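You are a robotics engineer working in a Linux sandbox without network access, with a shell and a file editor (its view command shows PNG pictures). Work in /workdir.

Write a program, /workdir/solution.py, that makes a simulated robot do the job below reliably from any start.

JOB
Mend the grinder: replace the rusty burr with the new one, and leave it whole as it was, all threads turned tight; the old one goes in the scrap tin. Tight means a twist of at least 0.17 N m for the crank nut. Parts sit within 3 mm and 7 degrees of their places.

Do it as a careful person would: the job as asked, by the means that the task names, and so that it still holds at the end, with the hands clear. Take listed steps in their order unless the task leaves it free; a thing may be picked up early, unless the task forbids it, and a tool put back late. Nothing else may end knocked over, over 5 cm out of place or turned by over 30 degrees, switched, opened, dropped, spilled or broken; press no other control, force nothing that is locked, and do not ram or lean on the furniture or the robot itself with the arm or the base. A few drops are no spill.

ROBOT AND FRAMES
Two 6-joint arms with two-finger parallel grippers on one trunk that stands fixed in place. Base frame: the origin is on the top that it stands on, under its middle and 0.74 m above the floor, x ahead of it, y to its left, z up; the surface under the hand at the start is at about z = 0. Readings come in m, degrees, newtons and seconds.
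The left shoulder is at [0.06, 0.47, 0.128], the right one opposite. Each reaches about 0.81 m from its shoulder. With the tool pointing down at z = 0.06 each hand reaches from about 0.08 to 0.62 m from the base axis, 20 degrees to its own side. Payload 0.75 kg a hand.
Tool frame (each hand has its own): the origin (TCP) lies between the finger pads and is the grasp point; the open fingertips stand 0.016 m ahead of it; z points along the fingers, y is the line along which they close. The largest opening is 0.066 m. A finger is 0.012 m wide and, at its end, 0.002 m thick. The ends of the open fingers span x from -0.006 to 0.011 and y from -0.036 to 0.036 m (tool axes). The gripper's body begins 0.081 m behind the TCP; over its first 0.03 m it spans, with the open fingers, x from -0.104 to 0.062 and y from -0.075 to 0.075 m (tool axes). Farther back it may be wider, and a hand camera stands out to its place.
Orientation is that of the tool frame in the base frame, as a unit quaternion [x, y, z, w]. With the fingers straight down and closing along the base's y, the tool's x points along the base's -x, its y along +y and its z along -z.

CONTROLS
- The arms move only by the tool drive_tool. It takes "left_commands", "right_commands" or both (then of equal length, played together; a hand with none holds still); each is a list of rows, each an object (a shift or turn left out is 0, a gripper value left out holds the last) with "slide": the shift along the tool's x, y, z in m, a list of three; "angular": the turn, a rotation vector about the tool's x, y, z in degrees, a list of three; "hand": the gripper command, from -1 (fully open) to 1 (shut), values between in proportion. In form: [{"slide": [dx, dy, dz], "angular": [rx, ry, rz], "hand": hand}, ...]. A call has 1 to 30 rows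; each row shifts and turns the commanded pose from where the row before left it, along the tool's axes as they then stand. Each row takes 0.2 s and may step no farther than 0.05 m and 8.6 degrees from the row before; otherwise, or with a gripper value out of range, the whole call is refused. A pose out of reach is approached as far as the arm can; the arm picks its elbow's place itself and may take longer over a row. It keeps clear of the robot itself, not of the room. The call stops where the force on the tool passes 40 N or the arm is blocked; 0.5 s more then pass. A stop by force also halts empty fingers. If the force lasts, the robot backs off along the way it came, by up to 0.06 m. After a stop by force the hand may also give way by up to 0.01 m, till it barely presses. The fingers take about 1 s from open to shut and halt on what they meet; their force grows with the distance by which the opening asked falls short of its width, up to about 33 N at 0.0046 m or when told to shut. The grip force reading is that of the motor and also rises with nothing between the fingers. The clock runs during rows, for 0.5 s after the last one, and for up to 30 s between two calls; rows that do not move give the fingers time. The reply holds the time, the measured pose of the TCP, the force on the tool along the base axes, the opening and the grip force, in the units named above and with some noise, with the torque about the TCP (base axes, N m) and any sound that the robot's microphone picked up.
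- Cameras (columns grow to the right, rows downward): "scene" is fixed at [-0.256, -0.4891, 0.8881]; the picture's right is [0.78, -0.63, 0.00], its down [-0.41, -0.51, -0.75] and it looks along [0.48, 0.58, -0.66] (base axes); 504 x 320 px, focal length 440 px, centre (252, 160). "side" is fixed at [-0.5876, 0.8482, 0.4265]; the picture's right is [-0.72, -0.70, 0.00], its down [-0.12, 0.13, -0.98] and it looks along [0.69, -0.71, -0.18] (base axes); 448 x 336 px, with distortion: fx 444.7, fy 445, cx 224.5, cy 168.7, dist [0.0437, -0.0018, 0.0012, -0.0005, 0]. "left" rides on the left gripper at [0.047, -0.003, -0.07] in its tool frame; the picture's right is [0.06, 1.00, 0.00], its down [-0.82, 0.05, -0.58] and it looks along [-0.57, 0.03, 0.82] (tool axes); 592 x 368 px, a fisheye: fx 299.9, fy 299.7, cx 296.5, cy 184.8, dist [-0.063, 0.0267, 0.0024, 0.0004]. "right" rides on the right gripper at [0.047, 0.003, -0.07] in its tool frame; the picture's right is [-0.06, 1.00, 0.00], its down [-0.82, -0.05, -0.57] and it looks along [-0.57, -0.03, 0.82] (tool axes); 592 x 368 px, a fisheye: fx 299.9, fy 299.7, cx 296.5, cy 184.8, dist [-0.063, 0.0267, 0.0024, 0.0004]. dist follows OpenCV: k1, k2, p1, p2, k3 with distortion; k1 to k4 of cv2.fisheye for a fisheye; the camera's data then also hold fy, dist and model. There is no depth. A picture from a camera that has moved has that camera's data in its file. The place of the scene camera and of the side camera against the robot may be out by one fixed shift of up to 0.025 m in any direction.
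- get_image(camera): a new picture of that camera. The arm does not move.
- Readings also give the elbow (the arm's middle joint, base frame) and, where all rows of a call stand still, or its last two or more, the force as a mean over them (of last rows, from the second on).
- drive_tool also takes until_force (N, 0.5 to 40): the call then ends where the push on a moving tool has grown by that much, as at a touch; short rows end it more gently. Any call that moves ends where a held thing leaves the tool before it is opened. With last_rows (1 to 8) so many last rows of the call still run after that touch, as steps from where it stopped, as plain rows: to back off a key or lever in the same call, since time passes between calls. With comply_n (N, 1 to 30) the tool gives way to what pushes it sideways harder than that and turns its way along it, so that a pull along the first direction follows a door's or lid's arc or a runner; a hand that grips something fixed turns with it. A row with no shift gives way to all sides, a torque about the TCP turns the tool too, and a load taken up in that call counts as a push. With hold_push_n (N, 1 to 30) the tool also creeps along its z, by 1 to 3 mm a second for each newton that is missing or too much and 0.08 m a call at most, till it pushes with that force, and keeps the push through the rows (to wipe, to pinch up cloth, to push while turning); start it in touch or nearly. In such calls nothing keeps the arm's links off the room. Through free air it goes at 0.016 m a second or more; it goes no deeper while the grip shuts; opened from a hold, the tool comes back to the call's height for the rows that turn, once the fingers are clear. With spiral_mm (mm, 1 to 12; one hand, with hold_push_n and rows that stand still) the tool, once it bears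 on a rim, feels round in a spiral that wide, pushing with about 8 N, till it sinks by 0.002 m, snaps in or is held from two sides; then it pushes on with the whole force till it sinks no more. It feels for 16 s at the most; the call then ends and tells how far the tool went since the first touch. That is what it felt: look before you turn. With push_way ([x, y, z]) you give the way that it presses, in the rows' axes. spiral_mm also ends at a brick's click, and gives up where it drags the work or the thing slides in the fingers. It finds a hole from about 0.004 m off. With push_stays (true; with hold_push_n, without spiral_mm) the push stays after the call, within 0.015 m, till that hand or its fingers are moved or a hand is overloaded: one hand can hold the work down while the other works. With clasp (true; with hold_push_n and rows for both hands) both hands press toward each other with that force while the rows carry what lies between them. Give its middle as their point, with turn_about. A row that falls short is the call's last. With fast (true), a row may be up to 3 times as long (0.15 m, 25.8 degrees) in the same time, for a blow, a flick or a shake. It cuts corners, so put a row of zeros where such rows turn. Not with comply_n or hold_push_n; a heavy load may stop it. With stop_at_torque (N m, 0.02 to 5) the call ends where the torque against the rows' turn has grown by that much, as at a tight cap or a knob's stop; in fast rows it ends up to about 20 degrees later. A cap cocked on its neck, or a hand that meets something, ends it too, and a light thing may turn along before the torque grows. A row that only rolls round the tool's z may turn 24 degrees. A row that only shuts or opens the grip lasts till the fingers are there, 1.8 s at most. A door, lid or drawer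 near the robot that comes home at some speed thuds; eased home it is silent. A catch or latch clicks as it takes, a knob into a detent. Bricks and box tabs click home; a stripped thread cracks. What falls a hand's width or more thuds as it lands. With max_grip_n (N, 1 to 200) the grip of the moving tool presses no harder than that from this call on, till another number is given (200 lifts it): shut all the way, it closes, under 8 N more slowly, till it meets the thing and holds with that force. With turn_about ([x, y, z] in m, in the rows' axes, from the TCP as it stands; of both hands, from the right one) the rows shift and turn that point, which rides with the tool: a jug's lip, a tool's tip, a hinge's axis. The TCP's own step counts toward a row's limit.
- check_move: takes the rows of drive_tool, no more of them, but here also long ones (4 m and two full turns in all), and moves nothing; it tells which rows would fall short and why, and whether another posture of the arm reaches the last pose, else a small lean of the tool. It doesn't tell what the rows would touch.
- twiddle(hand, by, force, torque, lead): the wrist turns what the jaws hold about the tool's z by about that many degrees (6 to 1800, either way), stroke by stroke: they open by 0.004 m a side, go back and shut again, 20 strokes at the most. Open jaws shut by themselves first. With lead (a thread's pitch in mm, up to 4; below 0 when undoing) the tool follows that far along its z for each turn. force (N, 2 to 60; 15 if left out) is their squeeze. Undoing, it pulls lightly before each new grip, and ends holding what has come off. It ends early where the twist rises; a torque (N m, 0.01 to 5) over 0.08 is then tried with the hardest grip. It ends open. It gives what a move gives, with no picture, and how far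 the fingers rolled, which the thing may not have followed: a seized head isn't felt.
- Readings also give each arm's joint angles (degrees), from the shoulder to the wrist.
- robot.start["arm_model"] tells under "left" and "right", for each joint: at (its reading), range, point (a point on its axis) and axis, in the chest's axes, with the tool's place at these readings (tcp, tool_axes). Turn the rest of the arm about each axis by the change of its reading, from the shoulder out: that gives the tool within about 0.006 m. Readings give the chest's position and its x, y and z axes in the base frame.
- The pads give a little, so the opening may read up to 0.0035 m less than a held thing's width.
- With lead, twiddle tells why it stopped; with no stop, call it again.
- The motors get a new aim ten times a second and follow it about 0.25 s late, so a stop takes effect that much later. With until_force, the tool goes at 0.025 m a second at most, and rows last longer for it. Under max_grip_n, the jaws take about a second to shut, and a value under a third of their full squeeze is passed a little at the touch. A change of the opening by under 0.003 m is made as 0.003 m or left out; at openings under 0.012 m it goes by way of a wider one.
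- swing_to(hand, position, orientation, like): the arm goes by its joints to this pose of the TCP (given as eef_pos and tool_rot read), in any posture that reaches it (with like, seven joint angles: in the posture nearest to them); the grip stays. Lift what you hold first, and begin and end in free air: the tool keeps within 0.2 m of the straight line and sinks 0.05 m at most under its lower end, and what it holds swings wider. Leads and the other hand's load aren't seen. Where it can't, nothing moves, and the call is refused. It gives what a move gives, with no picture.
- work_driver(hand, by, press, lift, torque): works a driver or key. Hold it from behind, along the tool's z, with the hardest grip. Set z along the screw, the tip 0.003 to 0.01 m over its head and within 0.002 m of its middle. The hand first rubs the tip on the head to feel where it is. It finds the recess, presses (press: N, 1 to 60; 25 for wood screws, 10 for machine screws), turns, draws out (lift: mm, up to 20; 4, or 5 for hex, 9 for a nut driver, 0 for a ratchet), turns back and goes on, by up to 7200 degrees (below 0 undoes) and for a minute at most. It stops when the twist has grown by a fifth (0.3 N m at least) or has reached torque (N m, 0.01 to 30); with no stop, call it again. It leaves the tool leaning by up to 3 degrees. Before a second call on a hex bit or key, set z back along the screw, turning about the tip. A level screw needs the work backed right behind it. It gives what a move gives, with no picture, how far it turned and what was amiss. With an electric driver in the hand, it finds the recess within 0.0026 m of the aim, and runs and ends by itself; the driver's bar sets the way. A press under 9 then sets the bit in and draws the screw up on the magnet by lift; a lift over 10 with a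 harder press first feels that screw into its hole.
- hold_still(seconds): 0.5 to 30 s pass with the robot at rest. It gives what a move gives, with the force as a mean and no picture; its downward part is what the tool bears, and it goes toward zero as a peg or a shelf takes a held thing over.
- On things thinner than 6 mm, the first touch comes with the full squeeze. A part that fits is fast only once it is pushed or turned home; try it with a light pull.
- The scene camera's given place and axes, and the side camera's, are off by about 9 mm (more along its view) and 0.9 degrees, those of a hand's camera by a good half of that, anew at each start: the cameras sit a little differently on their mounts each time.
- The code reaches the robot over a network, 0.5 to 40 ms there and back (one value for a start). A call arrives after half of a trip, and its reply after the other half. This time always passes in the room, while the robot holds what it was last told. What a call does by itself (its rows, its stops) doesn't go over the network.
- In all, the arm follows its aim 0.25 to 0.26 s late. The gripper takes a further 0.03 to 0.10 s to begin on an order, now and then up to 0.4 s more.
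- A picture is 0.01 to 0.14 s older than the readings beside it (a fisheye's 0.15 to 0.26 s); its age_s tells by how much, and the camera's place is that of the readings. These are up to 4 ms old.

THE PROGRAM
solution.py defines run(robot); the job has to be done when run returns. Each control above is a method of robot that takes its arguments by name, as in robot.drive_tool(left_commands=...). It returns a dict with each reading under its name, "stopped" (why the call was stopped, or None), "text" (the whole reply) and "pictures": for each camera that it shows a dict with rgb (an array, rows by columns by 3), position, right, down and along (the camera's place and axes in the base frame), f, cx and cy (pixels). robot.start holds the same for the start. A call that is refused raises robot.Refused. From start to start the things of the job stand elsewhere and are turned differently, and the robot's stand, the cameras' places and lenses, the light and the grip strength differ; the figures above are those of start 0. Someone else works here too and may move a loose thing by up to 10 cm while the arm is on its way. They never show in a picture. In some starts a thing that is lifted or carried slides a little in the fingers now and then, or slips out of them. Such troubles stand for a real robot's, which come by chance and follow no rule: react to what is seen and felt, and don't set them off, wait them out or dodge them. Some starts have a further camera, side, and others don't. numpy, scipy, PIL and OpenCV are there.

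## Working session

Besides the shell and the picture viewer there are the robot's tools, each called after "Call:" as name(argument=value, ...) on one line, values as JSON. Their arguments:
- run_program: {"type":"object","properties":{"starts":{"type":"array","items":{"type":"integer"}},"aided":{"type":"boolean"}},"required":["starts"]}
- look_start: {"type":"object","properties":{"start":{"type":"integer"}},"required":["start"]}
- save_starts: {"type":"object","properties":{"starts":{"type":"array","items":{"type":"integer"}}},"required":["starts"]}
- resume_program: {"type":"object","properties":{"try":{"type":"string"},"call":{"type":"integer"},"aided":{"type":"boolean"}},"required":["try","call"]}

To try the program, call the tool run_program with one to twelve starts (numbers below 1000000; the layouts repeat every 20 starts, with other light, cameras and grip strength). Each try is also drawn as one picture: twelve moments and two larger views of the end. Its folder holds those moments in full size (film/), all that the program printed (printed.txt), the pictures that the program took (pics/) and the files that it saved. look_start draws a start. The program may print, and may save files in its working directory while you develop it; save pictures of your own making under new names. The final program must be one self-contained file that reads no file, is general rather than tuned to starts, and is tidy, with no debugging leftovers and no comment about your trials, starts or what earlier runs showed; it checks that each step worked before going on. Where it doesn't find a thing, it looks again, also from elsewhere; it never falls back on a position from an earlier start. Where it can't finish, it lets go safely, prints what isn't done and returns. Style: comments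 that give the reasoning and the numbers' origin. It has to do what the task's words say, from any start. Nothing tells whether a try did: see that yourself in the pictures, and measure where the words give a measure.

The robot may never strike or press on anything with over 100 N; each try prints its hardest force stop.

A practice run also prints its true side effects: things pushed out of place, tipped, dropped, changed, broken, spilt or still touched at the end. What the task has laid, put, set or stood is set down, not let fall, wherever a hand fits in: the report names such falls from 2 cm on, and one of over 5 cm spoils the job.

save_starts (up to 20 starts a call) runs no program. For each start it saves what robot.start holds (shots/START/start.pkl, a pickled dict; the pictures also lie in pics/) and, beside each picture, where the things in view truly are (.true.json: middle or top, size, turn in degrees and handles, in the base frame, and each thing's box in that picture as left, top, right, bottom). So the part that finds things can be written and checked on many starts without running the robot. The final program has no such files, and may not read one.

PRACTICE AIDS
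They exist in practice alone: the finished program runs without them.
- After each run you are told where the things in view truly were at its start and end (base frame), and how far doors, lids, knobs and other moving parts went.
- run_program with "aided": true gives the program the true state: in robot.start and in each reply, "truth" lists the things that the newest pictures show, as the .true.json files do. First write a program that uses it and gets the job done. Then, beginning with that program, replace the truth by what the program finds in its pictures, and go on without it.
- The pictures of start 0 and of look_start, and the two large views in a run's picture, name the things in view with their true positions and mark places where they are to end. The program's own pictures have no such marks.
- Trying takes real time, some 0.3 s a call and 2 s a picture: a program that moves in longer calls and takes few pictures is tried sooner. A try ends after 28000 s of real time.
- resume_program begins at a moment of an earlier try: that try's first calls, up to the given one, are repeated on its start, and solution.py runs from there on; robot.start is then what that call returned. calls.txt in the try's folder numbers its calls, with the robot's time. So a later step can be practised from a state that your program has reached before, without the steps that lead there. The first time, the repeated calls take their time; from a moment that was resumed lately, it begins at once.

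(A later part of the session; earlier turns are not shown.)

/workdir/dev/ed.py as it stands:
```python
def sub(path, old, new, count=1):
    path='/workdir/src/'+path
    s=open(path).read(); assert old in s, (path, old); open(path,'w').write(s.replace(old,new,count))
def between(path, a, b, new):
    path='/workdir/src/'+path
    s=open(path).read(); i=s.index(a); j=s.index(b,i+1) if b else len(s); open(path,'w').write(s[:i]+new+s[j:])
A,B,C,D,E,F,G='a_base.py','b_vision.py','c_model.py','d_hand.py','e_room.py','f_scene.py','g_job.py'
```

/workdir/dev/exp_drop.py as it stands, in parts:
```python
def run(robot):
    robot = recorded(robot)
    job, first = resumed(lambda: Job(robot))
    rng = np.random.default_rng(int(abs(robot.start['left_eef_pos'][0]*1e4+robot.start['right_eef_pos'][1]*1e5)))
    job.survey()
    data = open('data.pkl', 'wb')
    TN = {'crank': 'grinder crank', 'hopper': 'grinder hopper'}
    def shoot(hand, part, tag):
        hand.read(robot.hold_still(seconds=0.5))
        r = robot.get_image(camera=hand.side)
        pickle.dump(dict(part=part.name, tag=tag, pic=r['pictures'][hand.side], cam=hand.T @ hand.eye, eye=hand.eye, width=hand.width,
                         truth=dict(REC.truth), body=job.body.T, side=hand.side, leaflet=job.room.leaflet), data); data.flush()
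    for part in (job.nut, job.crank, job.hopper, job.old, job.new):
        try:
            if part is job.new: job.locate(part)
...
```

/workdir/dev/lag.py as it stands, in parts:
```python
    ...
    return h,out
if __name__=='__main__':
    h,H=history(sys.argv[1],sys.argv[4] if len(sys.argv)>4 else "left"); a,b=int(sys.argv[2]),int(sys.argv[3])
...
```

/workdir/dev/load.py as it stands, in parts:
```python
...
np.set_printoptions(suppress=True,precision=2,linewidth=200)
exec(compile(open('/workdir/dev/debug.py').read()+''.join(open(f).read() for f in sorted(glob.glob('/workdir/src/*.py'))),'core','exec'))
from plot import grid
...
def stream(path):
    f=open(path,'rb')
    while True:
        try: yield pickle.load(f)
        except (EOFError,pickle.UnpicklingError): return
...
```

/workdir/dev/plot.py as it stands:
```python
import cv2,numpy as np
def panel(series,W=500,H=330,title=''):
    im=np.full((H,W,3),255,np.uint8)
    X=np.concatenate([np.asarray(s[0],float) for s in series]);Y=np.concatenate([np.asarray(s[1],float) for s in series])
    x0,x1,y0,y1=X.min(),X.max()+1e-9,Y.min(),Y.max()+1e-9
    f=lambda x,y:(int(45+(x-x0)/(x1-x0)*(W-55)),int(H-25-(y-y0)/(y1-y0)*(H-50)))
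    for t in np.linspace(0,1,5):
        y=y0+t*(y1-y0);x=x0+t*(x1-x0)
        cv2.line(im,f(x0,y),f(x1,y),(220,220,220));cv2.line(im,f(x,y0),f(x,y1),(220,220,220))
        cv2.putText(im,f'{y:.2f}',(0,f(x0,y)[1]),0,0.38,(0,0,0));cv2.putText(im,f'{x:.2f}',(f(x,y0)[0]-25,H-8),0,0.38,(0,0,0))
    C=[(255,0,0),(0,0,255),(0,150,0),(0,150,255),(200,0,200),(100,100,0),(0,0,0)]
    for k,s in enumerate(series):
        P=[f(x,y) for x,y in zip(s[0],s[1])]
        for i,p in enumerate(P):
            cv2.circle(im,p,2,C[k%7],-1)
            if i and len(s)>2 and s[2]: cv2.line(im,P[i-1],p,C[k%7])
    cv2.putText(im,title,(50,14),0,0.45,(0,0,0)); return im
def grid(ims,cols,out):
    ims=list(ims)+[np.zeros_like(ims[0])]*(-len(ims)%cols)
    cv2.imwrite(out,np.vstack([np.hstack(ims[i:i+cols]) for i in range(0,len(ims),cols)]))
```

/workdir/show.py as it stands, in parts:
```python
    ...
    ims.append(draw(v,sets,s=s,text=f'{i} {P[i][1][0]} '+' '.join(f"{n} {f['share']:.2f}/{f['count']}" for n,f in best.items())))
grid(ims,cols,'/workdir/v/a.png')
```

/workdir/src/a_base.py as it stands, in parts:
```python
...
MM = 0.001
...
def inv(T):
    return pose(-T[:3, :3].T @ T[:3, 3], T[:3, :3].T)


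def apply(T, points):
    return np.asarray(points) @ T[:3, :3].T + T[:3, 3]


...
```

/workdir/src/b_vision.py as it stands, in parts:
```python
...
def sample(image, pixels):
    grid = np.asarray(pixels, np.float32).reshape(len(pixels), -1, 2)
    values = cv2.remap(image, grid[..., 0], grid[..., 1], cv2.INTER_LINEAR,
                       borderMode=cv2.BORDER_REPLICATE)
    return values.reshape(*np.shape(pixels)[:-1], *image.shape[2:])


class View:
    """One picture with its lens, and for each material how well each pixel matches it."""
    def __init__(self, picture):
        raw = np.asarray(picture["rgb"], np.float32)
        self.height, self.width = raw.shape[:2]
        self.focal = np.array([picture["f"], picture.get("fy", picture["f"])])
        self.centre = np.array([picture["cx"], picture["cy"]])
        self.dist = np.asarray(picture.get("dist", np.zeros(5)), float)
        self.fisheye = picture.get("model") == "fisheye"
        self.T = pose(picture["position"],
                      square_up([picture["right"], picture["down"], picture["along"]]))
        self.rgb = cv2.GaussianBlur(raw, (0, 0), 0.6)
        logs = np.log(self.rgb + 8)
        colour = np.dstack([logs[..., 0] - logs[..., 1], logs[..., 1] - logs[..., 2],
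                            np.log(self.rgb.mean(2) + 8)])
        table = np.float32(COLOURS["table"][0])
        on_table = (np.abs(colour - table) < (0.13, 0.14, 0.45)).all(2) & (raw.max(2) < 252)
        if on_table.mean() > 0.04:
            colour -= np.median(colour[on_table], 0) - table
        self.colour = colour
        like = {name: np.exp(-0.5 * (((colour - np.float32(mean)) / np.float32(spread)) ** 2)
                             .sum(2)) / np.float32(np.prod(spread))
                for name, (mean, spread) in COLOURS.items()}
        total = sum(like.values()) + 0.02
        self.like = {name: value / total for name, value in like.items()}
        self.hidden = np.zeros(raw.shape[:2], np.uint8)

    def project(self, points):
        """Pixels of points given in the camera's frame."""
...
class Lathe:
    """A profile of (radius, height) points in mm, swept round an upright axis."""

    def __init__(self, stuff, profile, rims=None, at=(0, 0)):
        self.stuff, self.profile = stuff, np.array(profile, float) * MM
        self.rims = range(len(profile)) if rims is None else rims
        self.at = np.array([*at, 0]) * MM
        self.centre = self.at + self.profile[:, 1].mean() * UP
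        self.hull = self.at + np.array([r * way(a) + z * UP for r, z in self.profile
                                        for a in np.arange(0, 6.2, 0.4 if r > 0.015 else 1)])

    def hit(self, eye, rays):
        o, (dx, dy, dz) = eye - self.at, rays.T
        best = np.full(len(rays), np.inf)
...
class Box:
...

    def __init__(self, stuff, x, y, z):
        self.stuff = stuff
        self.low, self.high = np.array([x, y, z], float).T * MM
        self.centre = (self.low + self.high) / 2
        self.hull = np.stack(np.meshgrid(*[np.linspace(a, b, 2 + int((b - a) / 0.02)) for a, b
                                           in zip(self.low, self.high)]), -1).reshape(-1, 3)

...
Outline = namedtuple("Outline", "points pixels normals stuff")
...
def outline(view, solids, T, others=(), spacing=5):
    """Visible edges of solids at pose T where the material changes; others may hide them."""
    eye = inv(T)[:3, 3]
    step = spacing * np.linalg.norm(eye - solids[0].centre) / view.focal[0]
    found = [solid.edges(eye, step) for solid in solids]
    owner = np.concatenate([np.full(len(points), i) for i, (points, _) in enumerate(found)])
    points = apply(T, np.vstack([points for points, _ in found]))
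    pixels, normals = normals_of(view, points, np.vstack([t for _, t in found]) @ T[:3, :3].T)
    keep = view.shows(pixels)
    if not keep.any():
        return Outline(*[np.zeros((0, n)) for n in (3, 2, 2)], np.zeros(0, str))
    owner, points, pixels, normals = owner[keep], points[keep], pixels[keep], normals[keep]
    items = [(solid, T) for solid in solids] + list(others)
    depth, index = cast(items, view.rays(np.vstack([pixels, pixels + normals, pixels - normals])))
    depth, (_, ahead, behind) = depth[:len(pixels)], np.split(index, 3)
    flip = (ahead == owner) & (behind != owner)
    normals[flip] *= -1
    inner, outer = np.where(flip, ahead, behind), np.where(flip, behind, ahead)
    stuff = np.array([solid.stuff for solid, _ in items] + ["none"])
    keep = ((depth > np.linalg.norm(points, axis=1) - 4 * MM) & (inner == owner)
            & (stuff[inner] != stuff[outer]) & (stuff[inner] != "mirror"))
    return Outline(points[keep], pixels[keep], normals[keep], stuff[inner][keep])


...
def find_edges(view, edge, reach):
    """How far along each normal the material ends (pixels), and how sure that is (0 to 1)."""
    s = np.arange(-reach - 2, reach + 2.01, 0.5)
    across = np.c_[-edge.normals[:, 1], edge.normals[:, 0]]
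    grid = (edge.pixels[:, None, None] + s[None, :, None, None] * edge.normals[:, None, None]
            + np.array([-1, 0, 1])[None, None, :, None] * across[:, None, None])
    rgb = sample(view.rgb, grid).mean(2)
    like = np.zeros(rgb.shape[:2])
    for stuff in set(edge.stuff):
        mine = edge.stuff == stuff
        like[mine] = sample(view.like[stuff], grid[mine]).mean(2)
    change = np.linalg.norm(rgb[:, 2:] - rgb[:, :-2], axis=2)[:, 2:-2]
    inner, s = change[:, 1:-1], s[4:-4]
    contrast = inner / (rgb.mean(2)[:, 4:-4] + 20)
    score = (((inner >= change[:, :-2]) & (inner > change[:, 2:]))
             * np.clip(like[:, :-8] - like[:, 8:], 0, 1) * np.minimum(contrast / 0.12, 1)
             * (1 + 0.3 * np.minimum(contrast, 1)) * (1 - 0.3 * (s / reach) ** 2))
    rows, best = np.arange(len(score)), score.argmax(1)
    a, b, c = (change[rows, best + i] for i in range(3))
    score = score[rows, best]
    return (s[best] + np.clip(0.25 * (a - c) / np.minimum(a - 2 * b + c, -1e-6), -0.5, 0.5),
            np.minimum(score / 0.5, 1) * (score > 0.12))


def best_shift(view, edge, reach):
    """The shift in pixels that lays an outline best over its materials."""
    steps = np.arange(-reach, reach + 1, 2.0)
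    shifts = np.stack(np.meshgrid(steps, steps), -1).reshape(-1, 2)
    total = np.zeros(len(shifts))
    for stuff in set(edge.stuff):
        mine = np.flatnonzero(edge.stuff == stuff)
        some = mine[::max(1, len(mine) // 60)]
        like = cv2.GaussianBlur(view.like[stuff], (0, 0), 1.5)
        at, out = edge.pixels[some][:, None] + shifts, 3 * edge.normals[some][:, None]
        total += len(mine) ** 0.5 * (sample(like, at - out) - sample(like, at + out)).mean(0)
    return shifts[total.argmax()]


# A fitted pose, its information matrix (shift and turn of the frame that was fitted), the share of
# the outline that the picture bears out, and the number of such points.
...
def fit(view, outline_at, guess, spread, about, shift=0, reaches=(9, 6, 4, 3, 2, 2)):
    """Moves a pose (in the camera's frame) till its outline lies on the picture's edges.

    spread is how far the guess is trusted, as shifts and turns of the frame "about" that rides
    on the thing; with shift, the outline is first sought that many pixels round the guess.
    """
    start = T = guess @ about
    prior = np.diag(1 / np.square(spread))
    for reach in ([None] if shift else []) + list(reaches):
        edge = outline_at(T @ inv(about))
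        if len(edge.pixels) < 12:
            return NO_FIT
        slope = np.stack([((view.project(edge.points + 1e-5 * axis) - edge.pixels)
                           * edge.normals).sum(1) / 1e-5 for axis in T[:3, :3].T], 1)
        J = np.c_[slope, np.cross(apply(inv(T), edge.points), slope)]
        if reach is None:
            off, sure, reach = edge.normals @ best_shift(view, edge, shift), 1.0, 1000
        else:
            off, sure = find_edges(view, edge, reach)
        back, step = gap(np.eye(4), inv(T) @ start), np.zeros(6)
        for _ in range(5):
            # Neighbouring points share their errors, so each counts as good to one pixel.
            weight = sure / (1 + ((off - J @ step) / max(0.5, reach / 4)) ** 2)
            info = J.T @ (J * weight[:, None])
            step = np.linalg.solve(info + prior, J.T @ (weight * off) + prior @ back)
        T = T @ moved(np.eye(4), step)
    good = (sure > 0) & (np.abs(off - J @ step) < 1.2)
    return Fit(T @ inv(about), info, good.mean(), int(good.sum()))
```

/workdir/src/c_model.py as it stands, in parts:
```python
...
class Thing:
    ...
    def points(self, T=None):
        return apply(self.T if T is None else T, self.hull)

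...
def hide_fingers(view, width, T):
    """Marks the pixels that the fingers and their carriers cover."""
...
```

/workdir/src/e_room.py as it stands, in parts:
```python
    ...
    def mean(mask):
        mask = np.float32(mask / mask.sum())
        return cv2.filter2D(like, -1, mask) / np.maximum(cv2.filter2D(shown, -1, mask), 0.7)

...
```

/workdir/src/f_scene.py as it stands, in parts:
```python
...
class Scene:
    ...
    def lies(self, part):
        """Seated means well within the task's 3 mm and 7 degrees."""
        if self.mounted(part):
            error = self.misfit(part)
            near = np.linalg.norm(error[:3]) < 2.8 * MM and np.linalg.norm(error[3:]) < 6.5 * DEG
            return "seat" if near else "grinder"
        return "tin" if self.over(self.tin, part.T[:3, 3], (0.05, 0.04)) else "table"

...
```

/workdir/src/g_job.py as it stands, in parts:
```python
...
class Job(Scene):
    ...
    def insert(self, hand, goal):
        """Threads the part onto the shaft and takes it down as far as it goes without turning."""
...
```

```bash
cd /workdir; for p in 'crank nut' 'DROP crank {' hopper 'rusty burr' 'new burr'; do grep -h DROP runs/023_*/out.txt | grep -F "$p" | sed -e "s/.*DROP//" -e "s/'name': '[a-z ]*', //" -e "s/'size': [^]]*], //" | cut -c1-170; done; grep -H TROUBLE runs/023_*/out.txt | cut -c1-200
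```

```text
 crank nut {'centre': [0.192, -0.092, 0.013], 'yaw': 42.0, 'tilt': 90, 'foot_top_z': [-0.005, 0.03], 'call': 119} [ 0.13 -0.16]
 crank nut {'centre': [0.44, 0.264, 0.01], 'yaw': 108.0, 'tilt': 42, 'foot_top_z': [-0.006, 0.026], 'call': 119} [0.35 0.26]
 crank nut {'centre': [0.387, 0.029, 0.01], 'yaw': 107.0, 'tilt': 167, 'foot_top_z': [-0.001, 0.02], 'call': 100} [ 0.39 -0.14]
 crank nut {'centre': [0.316, -0.091, 0.007], 'yaw': -70.0, 'tilt': 180, 'foot_top_z': [0.0, 0.014], 'call': 118} [0.35 0.22]
 crank nut {'centre': [0.17, 0.075, 0.007], 'yaw': 63.0, 'tilt': 0, 'foot_top_z': [0.0, 0.014], 'call': 116} [0.13 0.14]
 crank nut {'centre': [0.203, 0.035, 0.007], 'yaw': -109.0, 'tilt': 180, 'foot_top_z': [0.0, 0.014], 'call': 118} [ 0.13 -0.14]
 crank nut {'centre': [0.05, 0.354, 0.012], 'yaw': -38.0, 'tilt': 90, 'foot_top_z': [-0.006, 0.03], 'call': 118} [ 0.33 -0.14]
 crank nut {'centre': [0.2, 0.271, 0.087], 'yaw': 20.0, 'tilt': 50, 'foot_top_z': [0.069, 0.105], 'call': 97} [0.19 0.28]
 crank nut {'centre': [0.737, 0.37, 0.01], 'yaw': -7.0, 'tilt': 94, 'foot_top_z': [-0.007, 0.028], 'call': 111} [0.37 0.14]
 crank nut {'centre': [0.096, 0.091, 0.007], 'yaw': -36.0, 'tilt': 180, 'foot_top_z': [0.0, 0.014], 'call': 129} [0.13 0.16]
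 crank nut {'centre': [0.176, -0.045, 0.014], 'yaw': 174.0, 'tilt': 122, 'foot_top_z': [-0.001, 0.029], 'call': 117} [ 0.13 -0.2 ]
 crank nut {'centre': [0.404, 0.108, 0.013], 'yaw': 13.0, 'tilt': 90, 'foot_top_z': [-0.004, 0.03], 'call': 115} [0.11 0.16]
 crank {'centre': [0.078, -0.106, 0.014], 'yaw': -164.0, 'tilt': 75, 'foot_top_z': [-0.006, 0.034], 'call': 155} [ 0.11 -0.14]
 crank {'centre': [0.155, 0.133, 0.014], 'yaw': -26.0, 'tilt': 75, 'foot_top_z': [-0.006, 0.034], 'call': 158} [0.07 0.16]
 crank {'centre': [0.245, -0.042, 0.189], 'yaw': -90.0, 'tilt': 0, 'foot_top_z': [0.168, 0.209], 'call': 100} [ 0.17 -0.16]
 crank {'centre': [0.335, 0.192, 0.014], 'yaw': -6.0, 'tilt': 75, 'foot_top_z': [-0.006, 0.034], 'call': 156} [0.33 0.22]
 crank {'centre': [0.182, 0.21, 0.014], 'yaw': -40.0, 'tilt': 75, 'foot_top_z': [-0.006, 0.034], 'call': 153} [0.15 0.2 ]
 crank {'centre': [0.134, -0.104, 0.014], 'yaw': -91.0, 'tilt': 75, 'foot_top_z': [-0.006, 0.034], 'call': 156} [ 0.13 -0.12]
 crank {'centre': [0.117, -0.126, 0.02], 'yaw': -97.0, 'tilt': 0, 'foot_top_z': [0.0, 0.04], 'call': 156} [ 0.11 -0.16]
 crank {'centre': [0.195, 0.058, 0.189], 'yaw': -90.0, 'tilt': 0, 'foot_top_z': [0.169, 0.209], 'call': 97} [0.07 0.26]
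 crank {'centre': [0.277, 0.146, 0.014], 'yaw': -45.0, 'tilt': 75, 'foot_top_z': [-0.006, 0.034], 'call': 148} [0.33 0.16]
 crank {'centre': [0.076, 0.195, 0.012], 'yaw': -42.0, 'tilt': 132, 'foot_top_z': [-0.022, 0.045], 'call': 166} [0.15 0.26]
 crank {'centre': [0.115, -0.113, 0.014], 'yaw': -78.0, 'tilt': 75, 'foot_top_z': [-0.006, 0.034], 'call': 152} [ 0.11 -0.14]
 crank {'centre': [0.133, 0.185, 0.014], 'yaw': 10.0, 'tilt': 75, 'foot_top_z': [-0.006, 0.034], 'call': 150} [0.09 0.18]
 hopper {'centre': [0.123, -0.147, 0.033], 'yaw': 36.0, 'tilt': 157, 'foot_top_z': [-0.023, 0.089], 'call': 192} [ 0.15 -0.24]
 hopper {'centre': [0.42, 0.225, 0.033], 'yaw': 144.0, 'tilt': 156, 'foot_top_z': [-0.024, 0.089], 'call': 195} [0.33 0.34]
 hopper {'centre': [0.245, 0.0, 0.138], 'yaw': -90.0, 'tilt': 0, 'foot_top_z': [0.107, 0.169], 'call': 100} [ 0.09 -0.16]
 hopper {'centre': [0.522, 0.318, 0.031], 'yaw': -45.0, 'tilt': 0, 'foot_top_z': [0.0, 0.062], 'call': 193} [0.45 0.3 ]
 hopper {'centre': [0.385, 0.415, 0.031], 'yaw': -5.0, 'tilt': 0, 'foot_top_z': [0.0, 0.062], 'call': 191} [0.37 0.38]
 hopper {'centre': [0.402, -0.484, 0.031], 'yaw': 125.0, 'tilt': 180, 'foot_top_z': [0.0, 0.062], 'call': 193} [ 0.45 -0.34]
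 hopper {'centre': [0.268, 0.143, 0.031], 'yaw': 180.0, 'tilt': 178, 'foot_top_z': [-0.002, 0.065], 'call': 177} [ 0.35 -0.02]
 hopper {'centre': [0.195, 0.1, 0.138], 'yaw': -90.0, 'tilt': 0, 'foot_top_z': [0.107, 0.169], 'call': 97} [0.31 0.34]
 hopper {'centre': [0.311, 0.303, 0.031], 'yaw': -36.0, 'tilt': 0, 'foot_top_z': [0.0, 0.062], 'call': 185} [0.29 0.32]
 hopper {'centre': [0.269, 0.425, 0.033], 'yaw': 24.0, 'tilt': 157, 'foot_top_z': [-0.024, 0.089], 'call': 202} [0.19 0.24]
 hopper {'centre': [0.203, -0.216, 0.031], 'yaw': -113.0, 'tilt': 0, 'foot_top_z': [0.0, 0.062], 'call': 190} [ 0.21 -0.26]
 hopper {'centre': [0.541, 0.184, 0.034], 'yaw': 99.0, 'tilt': 180, 'foot_top_z': [0.003, 0.065], 'call': 185} [0.39 0.32]
 rusty burr {'centre': [0.395, -0.063, 0.011], 'yaw': 150.0, 'tilt': 0, 'foot_top_z': [0.0, 0.022], 'call': 228} [ 0.41 -0.04]
 rusty burr {'centre': [0.146, -0.034, 0.011], 'yaw': 128.0, 'tilt': 180, 'foot_top_z': [0.0, 0.022], 'call': 231} [ 0.15 -0.08]
 rusty burr {'centre': [0.245, 0.0, 0.108], 'yaw': -90.0, 'tilt': 0, 'foot_top_z': [0.097, 0.119], 'call': 100} [ 0.07 -0.16]
 rusty burr {'centre': [0.485, 0.147, 0.011], 'yaw': 33.0, 'tilt': 180, 'foot_top_z': [0.0, 0.022], 'call': 228} [0.45 0.16]
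 rusty burr {'centre': [0.144, -0.088, 0.12], 'yaw': -80.0, 'tilt': 20, 'foot_top_z': [0.098, 0.141], 'call': 211} [ 0.15 -0.08]
 rusty burr {'centre': [0.195, 0.0, 0.108], 'yaw': -90.0, 'tilt': 0, 'foot_top_z': [0.097, 0.119], 'call': 177} [ 0.33 -0.12]
 rusty burr {'centre': [0.195, 0.1, 0.108], 'yaw': -90.0, 'tilt': 0, 'foot_top_z': [0.097, 0.119], 'call': 97} [0.31 0.3 ]
 rusty burr {'centre': [0.423, 0.116, 0.011], 'yaw': 33.0, 'tilt': 0, 'foot_top_z': [0.0, 0.022], 'call': 221} [0.37 0.14]
 rusty burr {'centre': [0.2, 0.056, 0.025], 'yaw': -147.0, 'tilt': 90, 'foot_top_z': [-0.013, 0.064], 'call': 237} [0.19 0.22]
 rusty burr {'centre': [0.008, -0.181, 0.012], 'yaw': 177.0, 'tilt': 178, 'foot_top_z': [0.0, 0.025], 'call': 209} [ 0.07 -0.24]
 rusty burr {'centre': [0.296, 0.154, 0.011], 'yaw': -160.0, 'tilt': 180, 'foot_top_z': [0.0, 0.022], 'call': 221} [0.33 0.16]
 new burr {'centre': [0.383, 0.099, 0.011], 'yaw': -171.0, 'tilt': 180, 'foot_top_z': [0.0, 0.022], 'call': 267} [0.41 0.08]
 new burr {'centre': [0.365, 0.169, 0.011], 'yaw': 132.0, 'tilt': 180, 'foot_top_z': [0.0, 0.022], 'call': 271} [0.27 0.24]
 new burr {'centre': [0.354, 0.114, 0.011], 'yaw': 16.0, 'tilt': 0, 'foot_top_z': [0.0, 0.022], 'call': 100} [0.25 0.18]
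 new burr {'centre': [0.111, 0.116, 0.011], 'yaw': -173.0, 'tilt': 180, 'foot_top_z': [0.0, 0.022], 'call': 266} [0.13 0.12]
 new burr {'centre': [0.41, 0.059, 0.011], 'yaw': -164.0, 'tilt': 180, 'foot_top_z': [0.0, 0.022], 'call': 251} [0.31 0.14]
 new burr {'centre': [0.124, -0.052, 0.011], 'yaw': -66.0, 'tilt': 0, 'foot_top_z': [0.0, 0.022], 'call': 97} [ 0.23 -0.08]
 new burr {'centre': [0.363, 0.253, 0.011], 'yaw': 50.0, 'tilt': 180, 'foot_top_z': [0.0, 0.022], 'call': 275} [0.29 0.24]
 new burr {'centre': [0.385, 0.011, 0.011], 'yaw': -174.0, 'tilt': 0, 'foot_top_z': [0.0, 0.022], 'call': 209} [0.25 0.14]
 new burr {'centre': [0.409, 0.319, 0.011], 'yaw': 131.0, 'tilt': 180, 'foot_top_z': [0.0, 0.022], 'call': 260} [0.31 0.28]
runs/023_start15/out.txt:[249 p50 435s] TROUBLE new burr the new burr slipped out of the fingers
runs/023_start17/out.txt:[211 p40 386s] TROUBLE rusty burr the rusty burr slipped out of the fingers
runs/023_start2/out.txt:[241 p49 470s] TROUBLE new burr the new burr has been moved
runs/023_start4/out.txt:[234 p50 397s] TROUBLE new burr the new burr is not where it was
```

```bash
cd /workdir && cat > dev/drops.py <<'EOF'
import sys; sys.path.insert(0,'/workdir/dev')
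from load import *
TN = {'crank': 'grinder crank', 'hopper': 'grinder hopper'}
def samples(pattern='/workdir/runs/023_*/data.pkl'):
    for f in sorted(glob.glob(pattern)):
        for d in stream(f):
            d['run']=f.split('/')[-2]; d['t']=d['truth'][TN.get(d['part'],d['part'])]
            if d['t']['centre'][2]<0.06: yield d
def view_of(d):
    v=View(d['pic']); v.T=d['cam']; hide_fingers(v,d['width'],inv(d['eye'])); return v
def crop(d,v,sets=(),size=240,text=''):
    c=apply(inv(v.T),np.array(d['t']['centre'])); px=v.project(c); half=max(d['t']['size'])*0.8/np.linalg.norm(c)*300+8
    s=size/2/half; M=np.array([[-s,0,size/2+s*px[0]],[0,-s,size/2+s*px[1]]])
    im=cv2.warpAffine(np.clip(v.rgb[:,:,::-1],0,255).astype(np.uint8),M,(size,size),flags=cv2.INTER_CUBIC)
    for uv,col in sets:
        for u in uv: cv2.circle(im,tuple(np.round((M@np.r_[u,1])*8).astype(int)),8,col,-1,cv2.LINE_AA,3)
    cv2.putText(im,f"{d['run'][9:]}.{d['tag']} t{d['t']['tilt']} "+text,(3,14),0,0.45,(0,255,255),1)
    return im
if __name__=='__main__':
    ims=[crop(d,view_of(d)) for d in samples() if d['tag']==int(sys.argv[1])]
    grid(ims,8,'/workdir/v/a.png')
EOF
python3 dev/drops.py 3
```

```text
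(no output)
```

View /workdir/v/a.png

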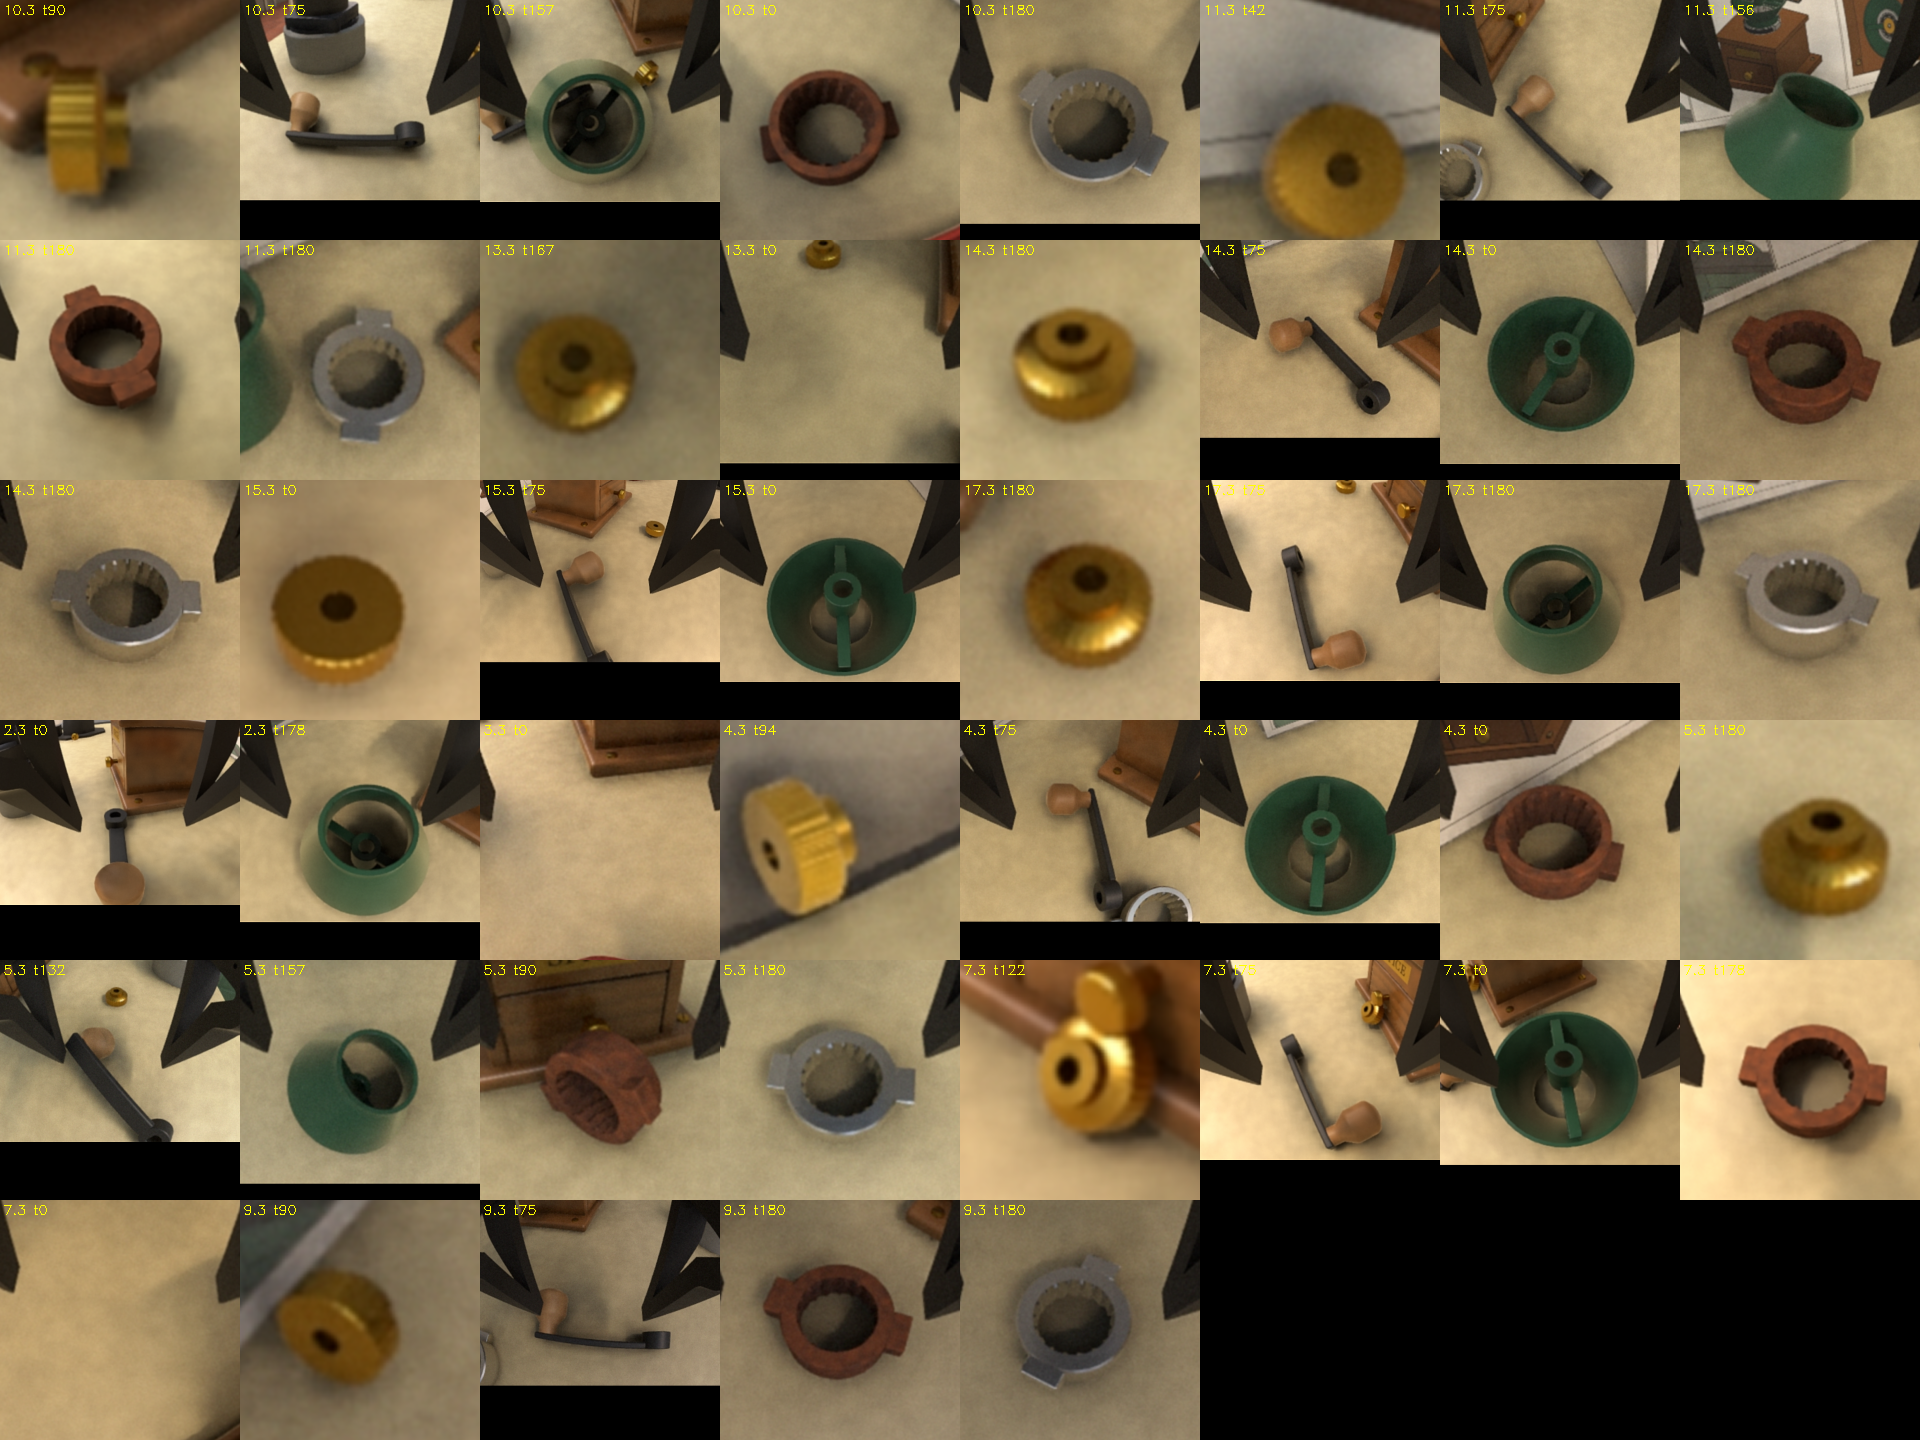

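```bash
cd /workdir && cp -r src src_v1 && cat > /tmp/e2.py <<'EOF'
import sys; sys.path.insert(0,'/workdir/dev')
from ed import *
sub(B,'''    """A profile of (radius, height) points in mm, swept round an upright axis."""

    def __init__(self, stuff, profile, rims=None, at=(0, 0)):
        self.stuff, self.profile = stuff, np.array(profile, float) * MM
''','''    """A profile of (radius, height) points in mm, swept round an upright axis. rims are the
    points that make an edge. Those of a sharp solid show even against its own material."""

    def __init__(self, stuff, profile, rims=None, at=(0, 0), sharp=False):
        self.stuff, self.sharp, self.profile = stuff, sharp, np.array(profile, float) * MM
''')
sub(B,'''    def __init__(self, stuff, x, y, z):
        self.stuff = stuff
''','''    def __init__(self, stuff, x, y, z, sharp=False):
        self.stuff, self.sharp = stuff, sharp
''')
sub(B,'''    keep = ((depth > np.linalg.norm(points, axis=1) - 4 * MM) & (inner == owner)
            & (stuff[inner] != stuff[outer]) & (stuff[inner] != "mirror"))
    return Outline(points[keep], pixels[keep], normals[keep], stuff[inner][keep])
''','''    covered = np.linalg.norm(points, axis=1) - depth
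    border = ((covered < 4 * MM) & (inner == owner) & (stuff[inner] != stuff[outer])
              & (stuff[inner] != "mirror"))
    keep = border | (covered < MM) & np.array([solid.sharp for solid in solids])[owner]
    return Outline(points[keep], pixels[keep], normals[keep],
                   np.where(border, stuff[inner], "any")[keep])
''')
sub(B,'''    for stuff in set(edge.stuff):
        mine = edge.stuff == stuff
        like[mine] = sample(view.like[stuff], grid[mine]).mean(2)
''','''    for stuff in set(edge.stuff):
        mine = edge.stuff == stuff
        like[mine] = -s / 8 if stuff == "any" else sample(view.like[stuff], grid[mine]).mean(2)
''')
between(B,'def best_shift(','# A fitted pose','''def best_shift(view, edge, reach):
    """The shift in pixels that lays an outline best over its materials, and how well it lies."""
    steps = np.arange(-reach, reach + 1, 2.0)
    shifts = np.stack(np.meshgrid(steps, steps), -1).reshape(-1, 2)
    total = np.zeros(len(shifts))
    for stuff in set(edge.stuff) - {"any"}:
        mine = np.flatnonzero(edge.stuff == stuff)
        some, like = mine[::max(1, len(mine) // 60)], view.blurred[stuff]
        at, out = edge.pixels[some][:, None] + shifts, 3 * edge.normals[some][:, None]
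        total += len(mine) ** 0.5 * (sample(like, at - out) - sample(like, at + out)).mean(0)
    return shifts[total.argmax()], total.max()


''')
sub(B,'edge.normals @ best_shift(view, edge, shift), 1.0','edge.normals @ best_shift(view, edge, shift)[0], 1.0')
sub(B,'''        self.hidden = np.zeros(raw''','''        self.blurred = {name: cv2.GaussianBlur(like, (0, 0), 1.5) for name, like in self.like.items()}
        self.hidden = np.zeros(raw''')
EOF
python3 /tmp/e2.py && cat > /tmp/n1.py <<'EOF'
import sys; sys.path.insert(0,'/workdir/dev')
from drops import *
D=[d for d in samples() if d['part']=='crank nut' and d['tag']>=2]
ims=[crop(d,view_of(d),size=320) for d in D]
grid(ims,6,'/workdir/v/a.png')
EOF
python3 /tmp/n1.py
```

```text
(no output)
```

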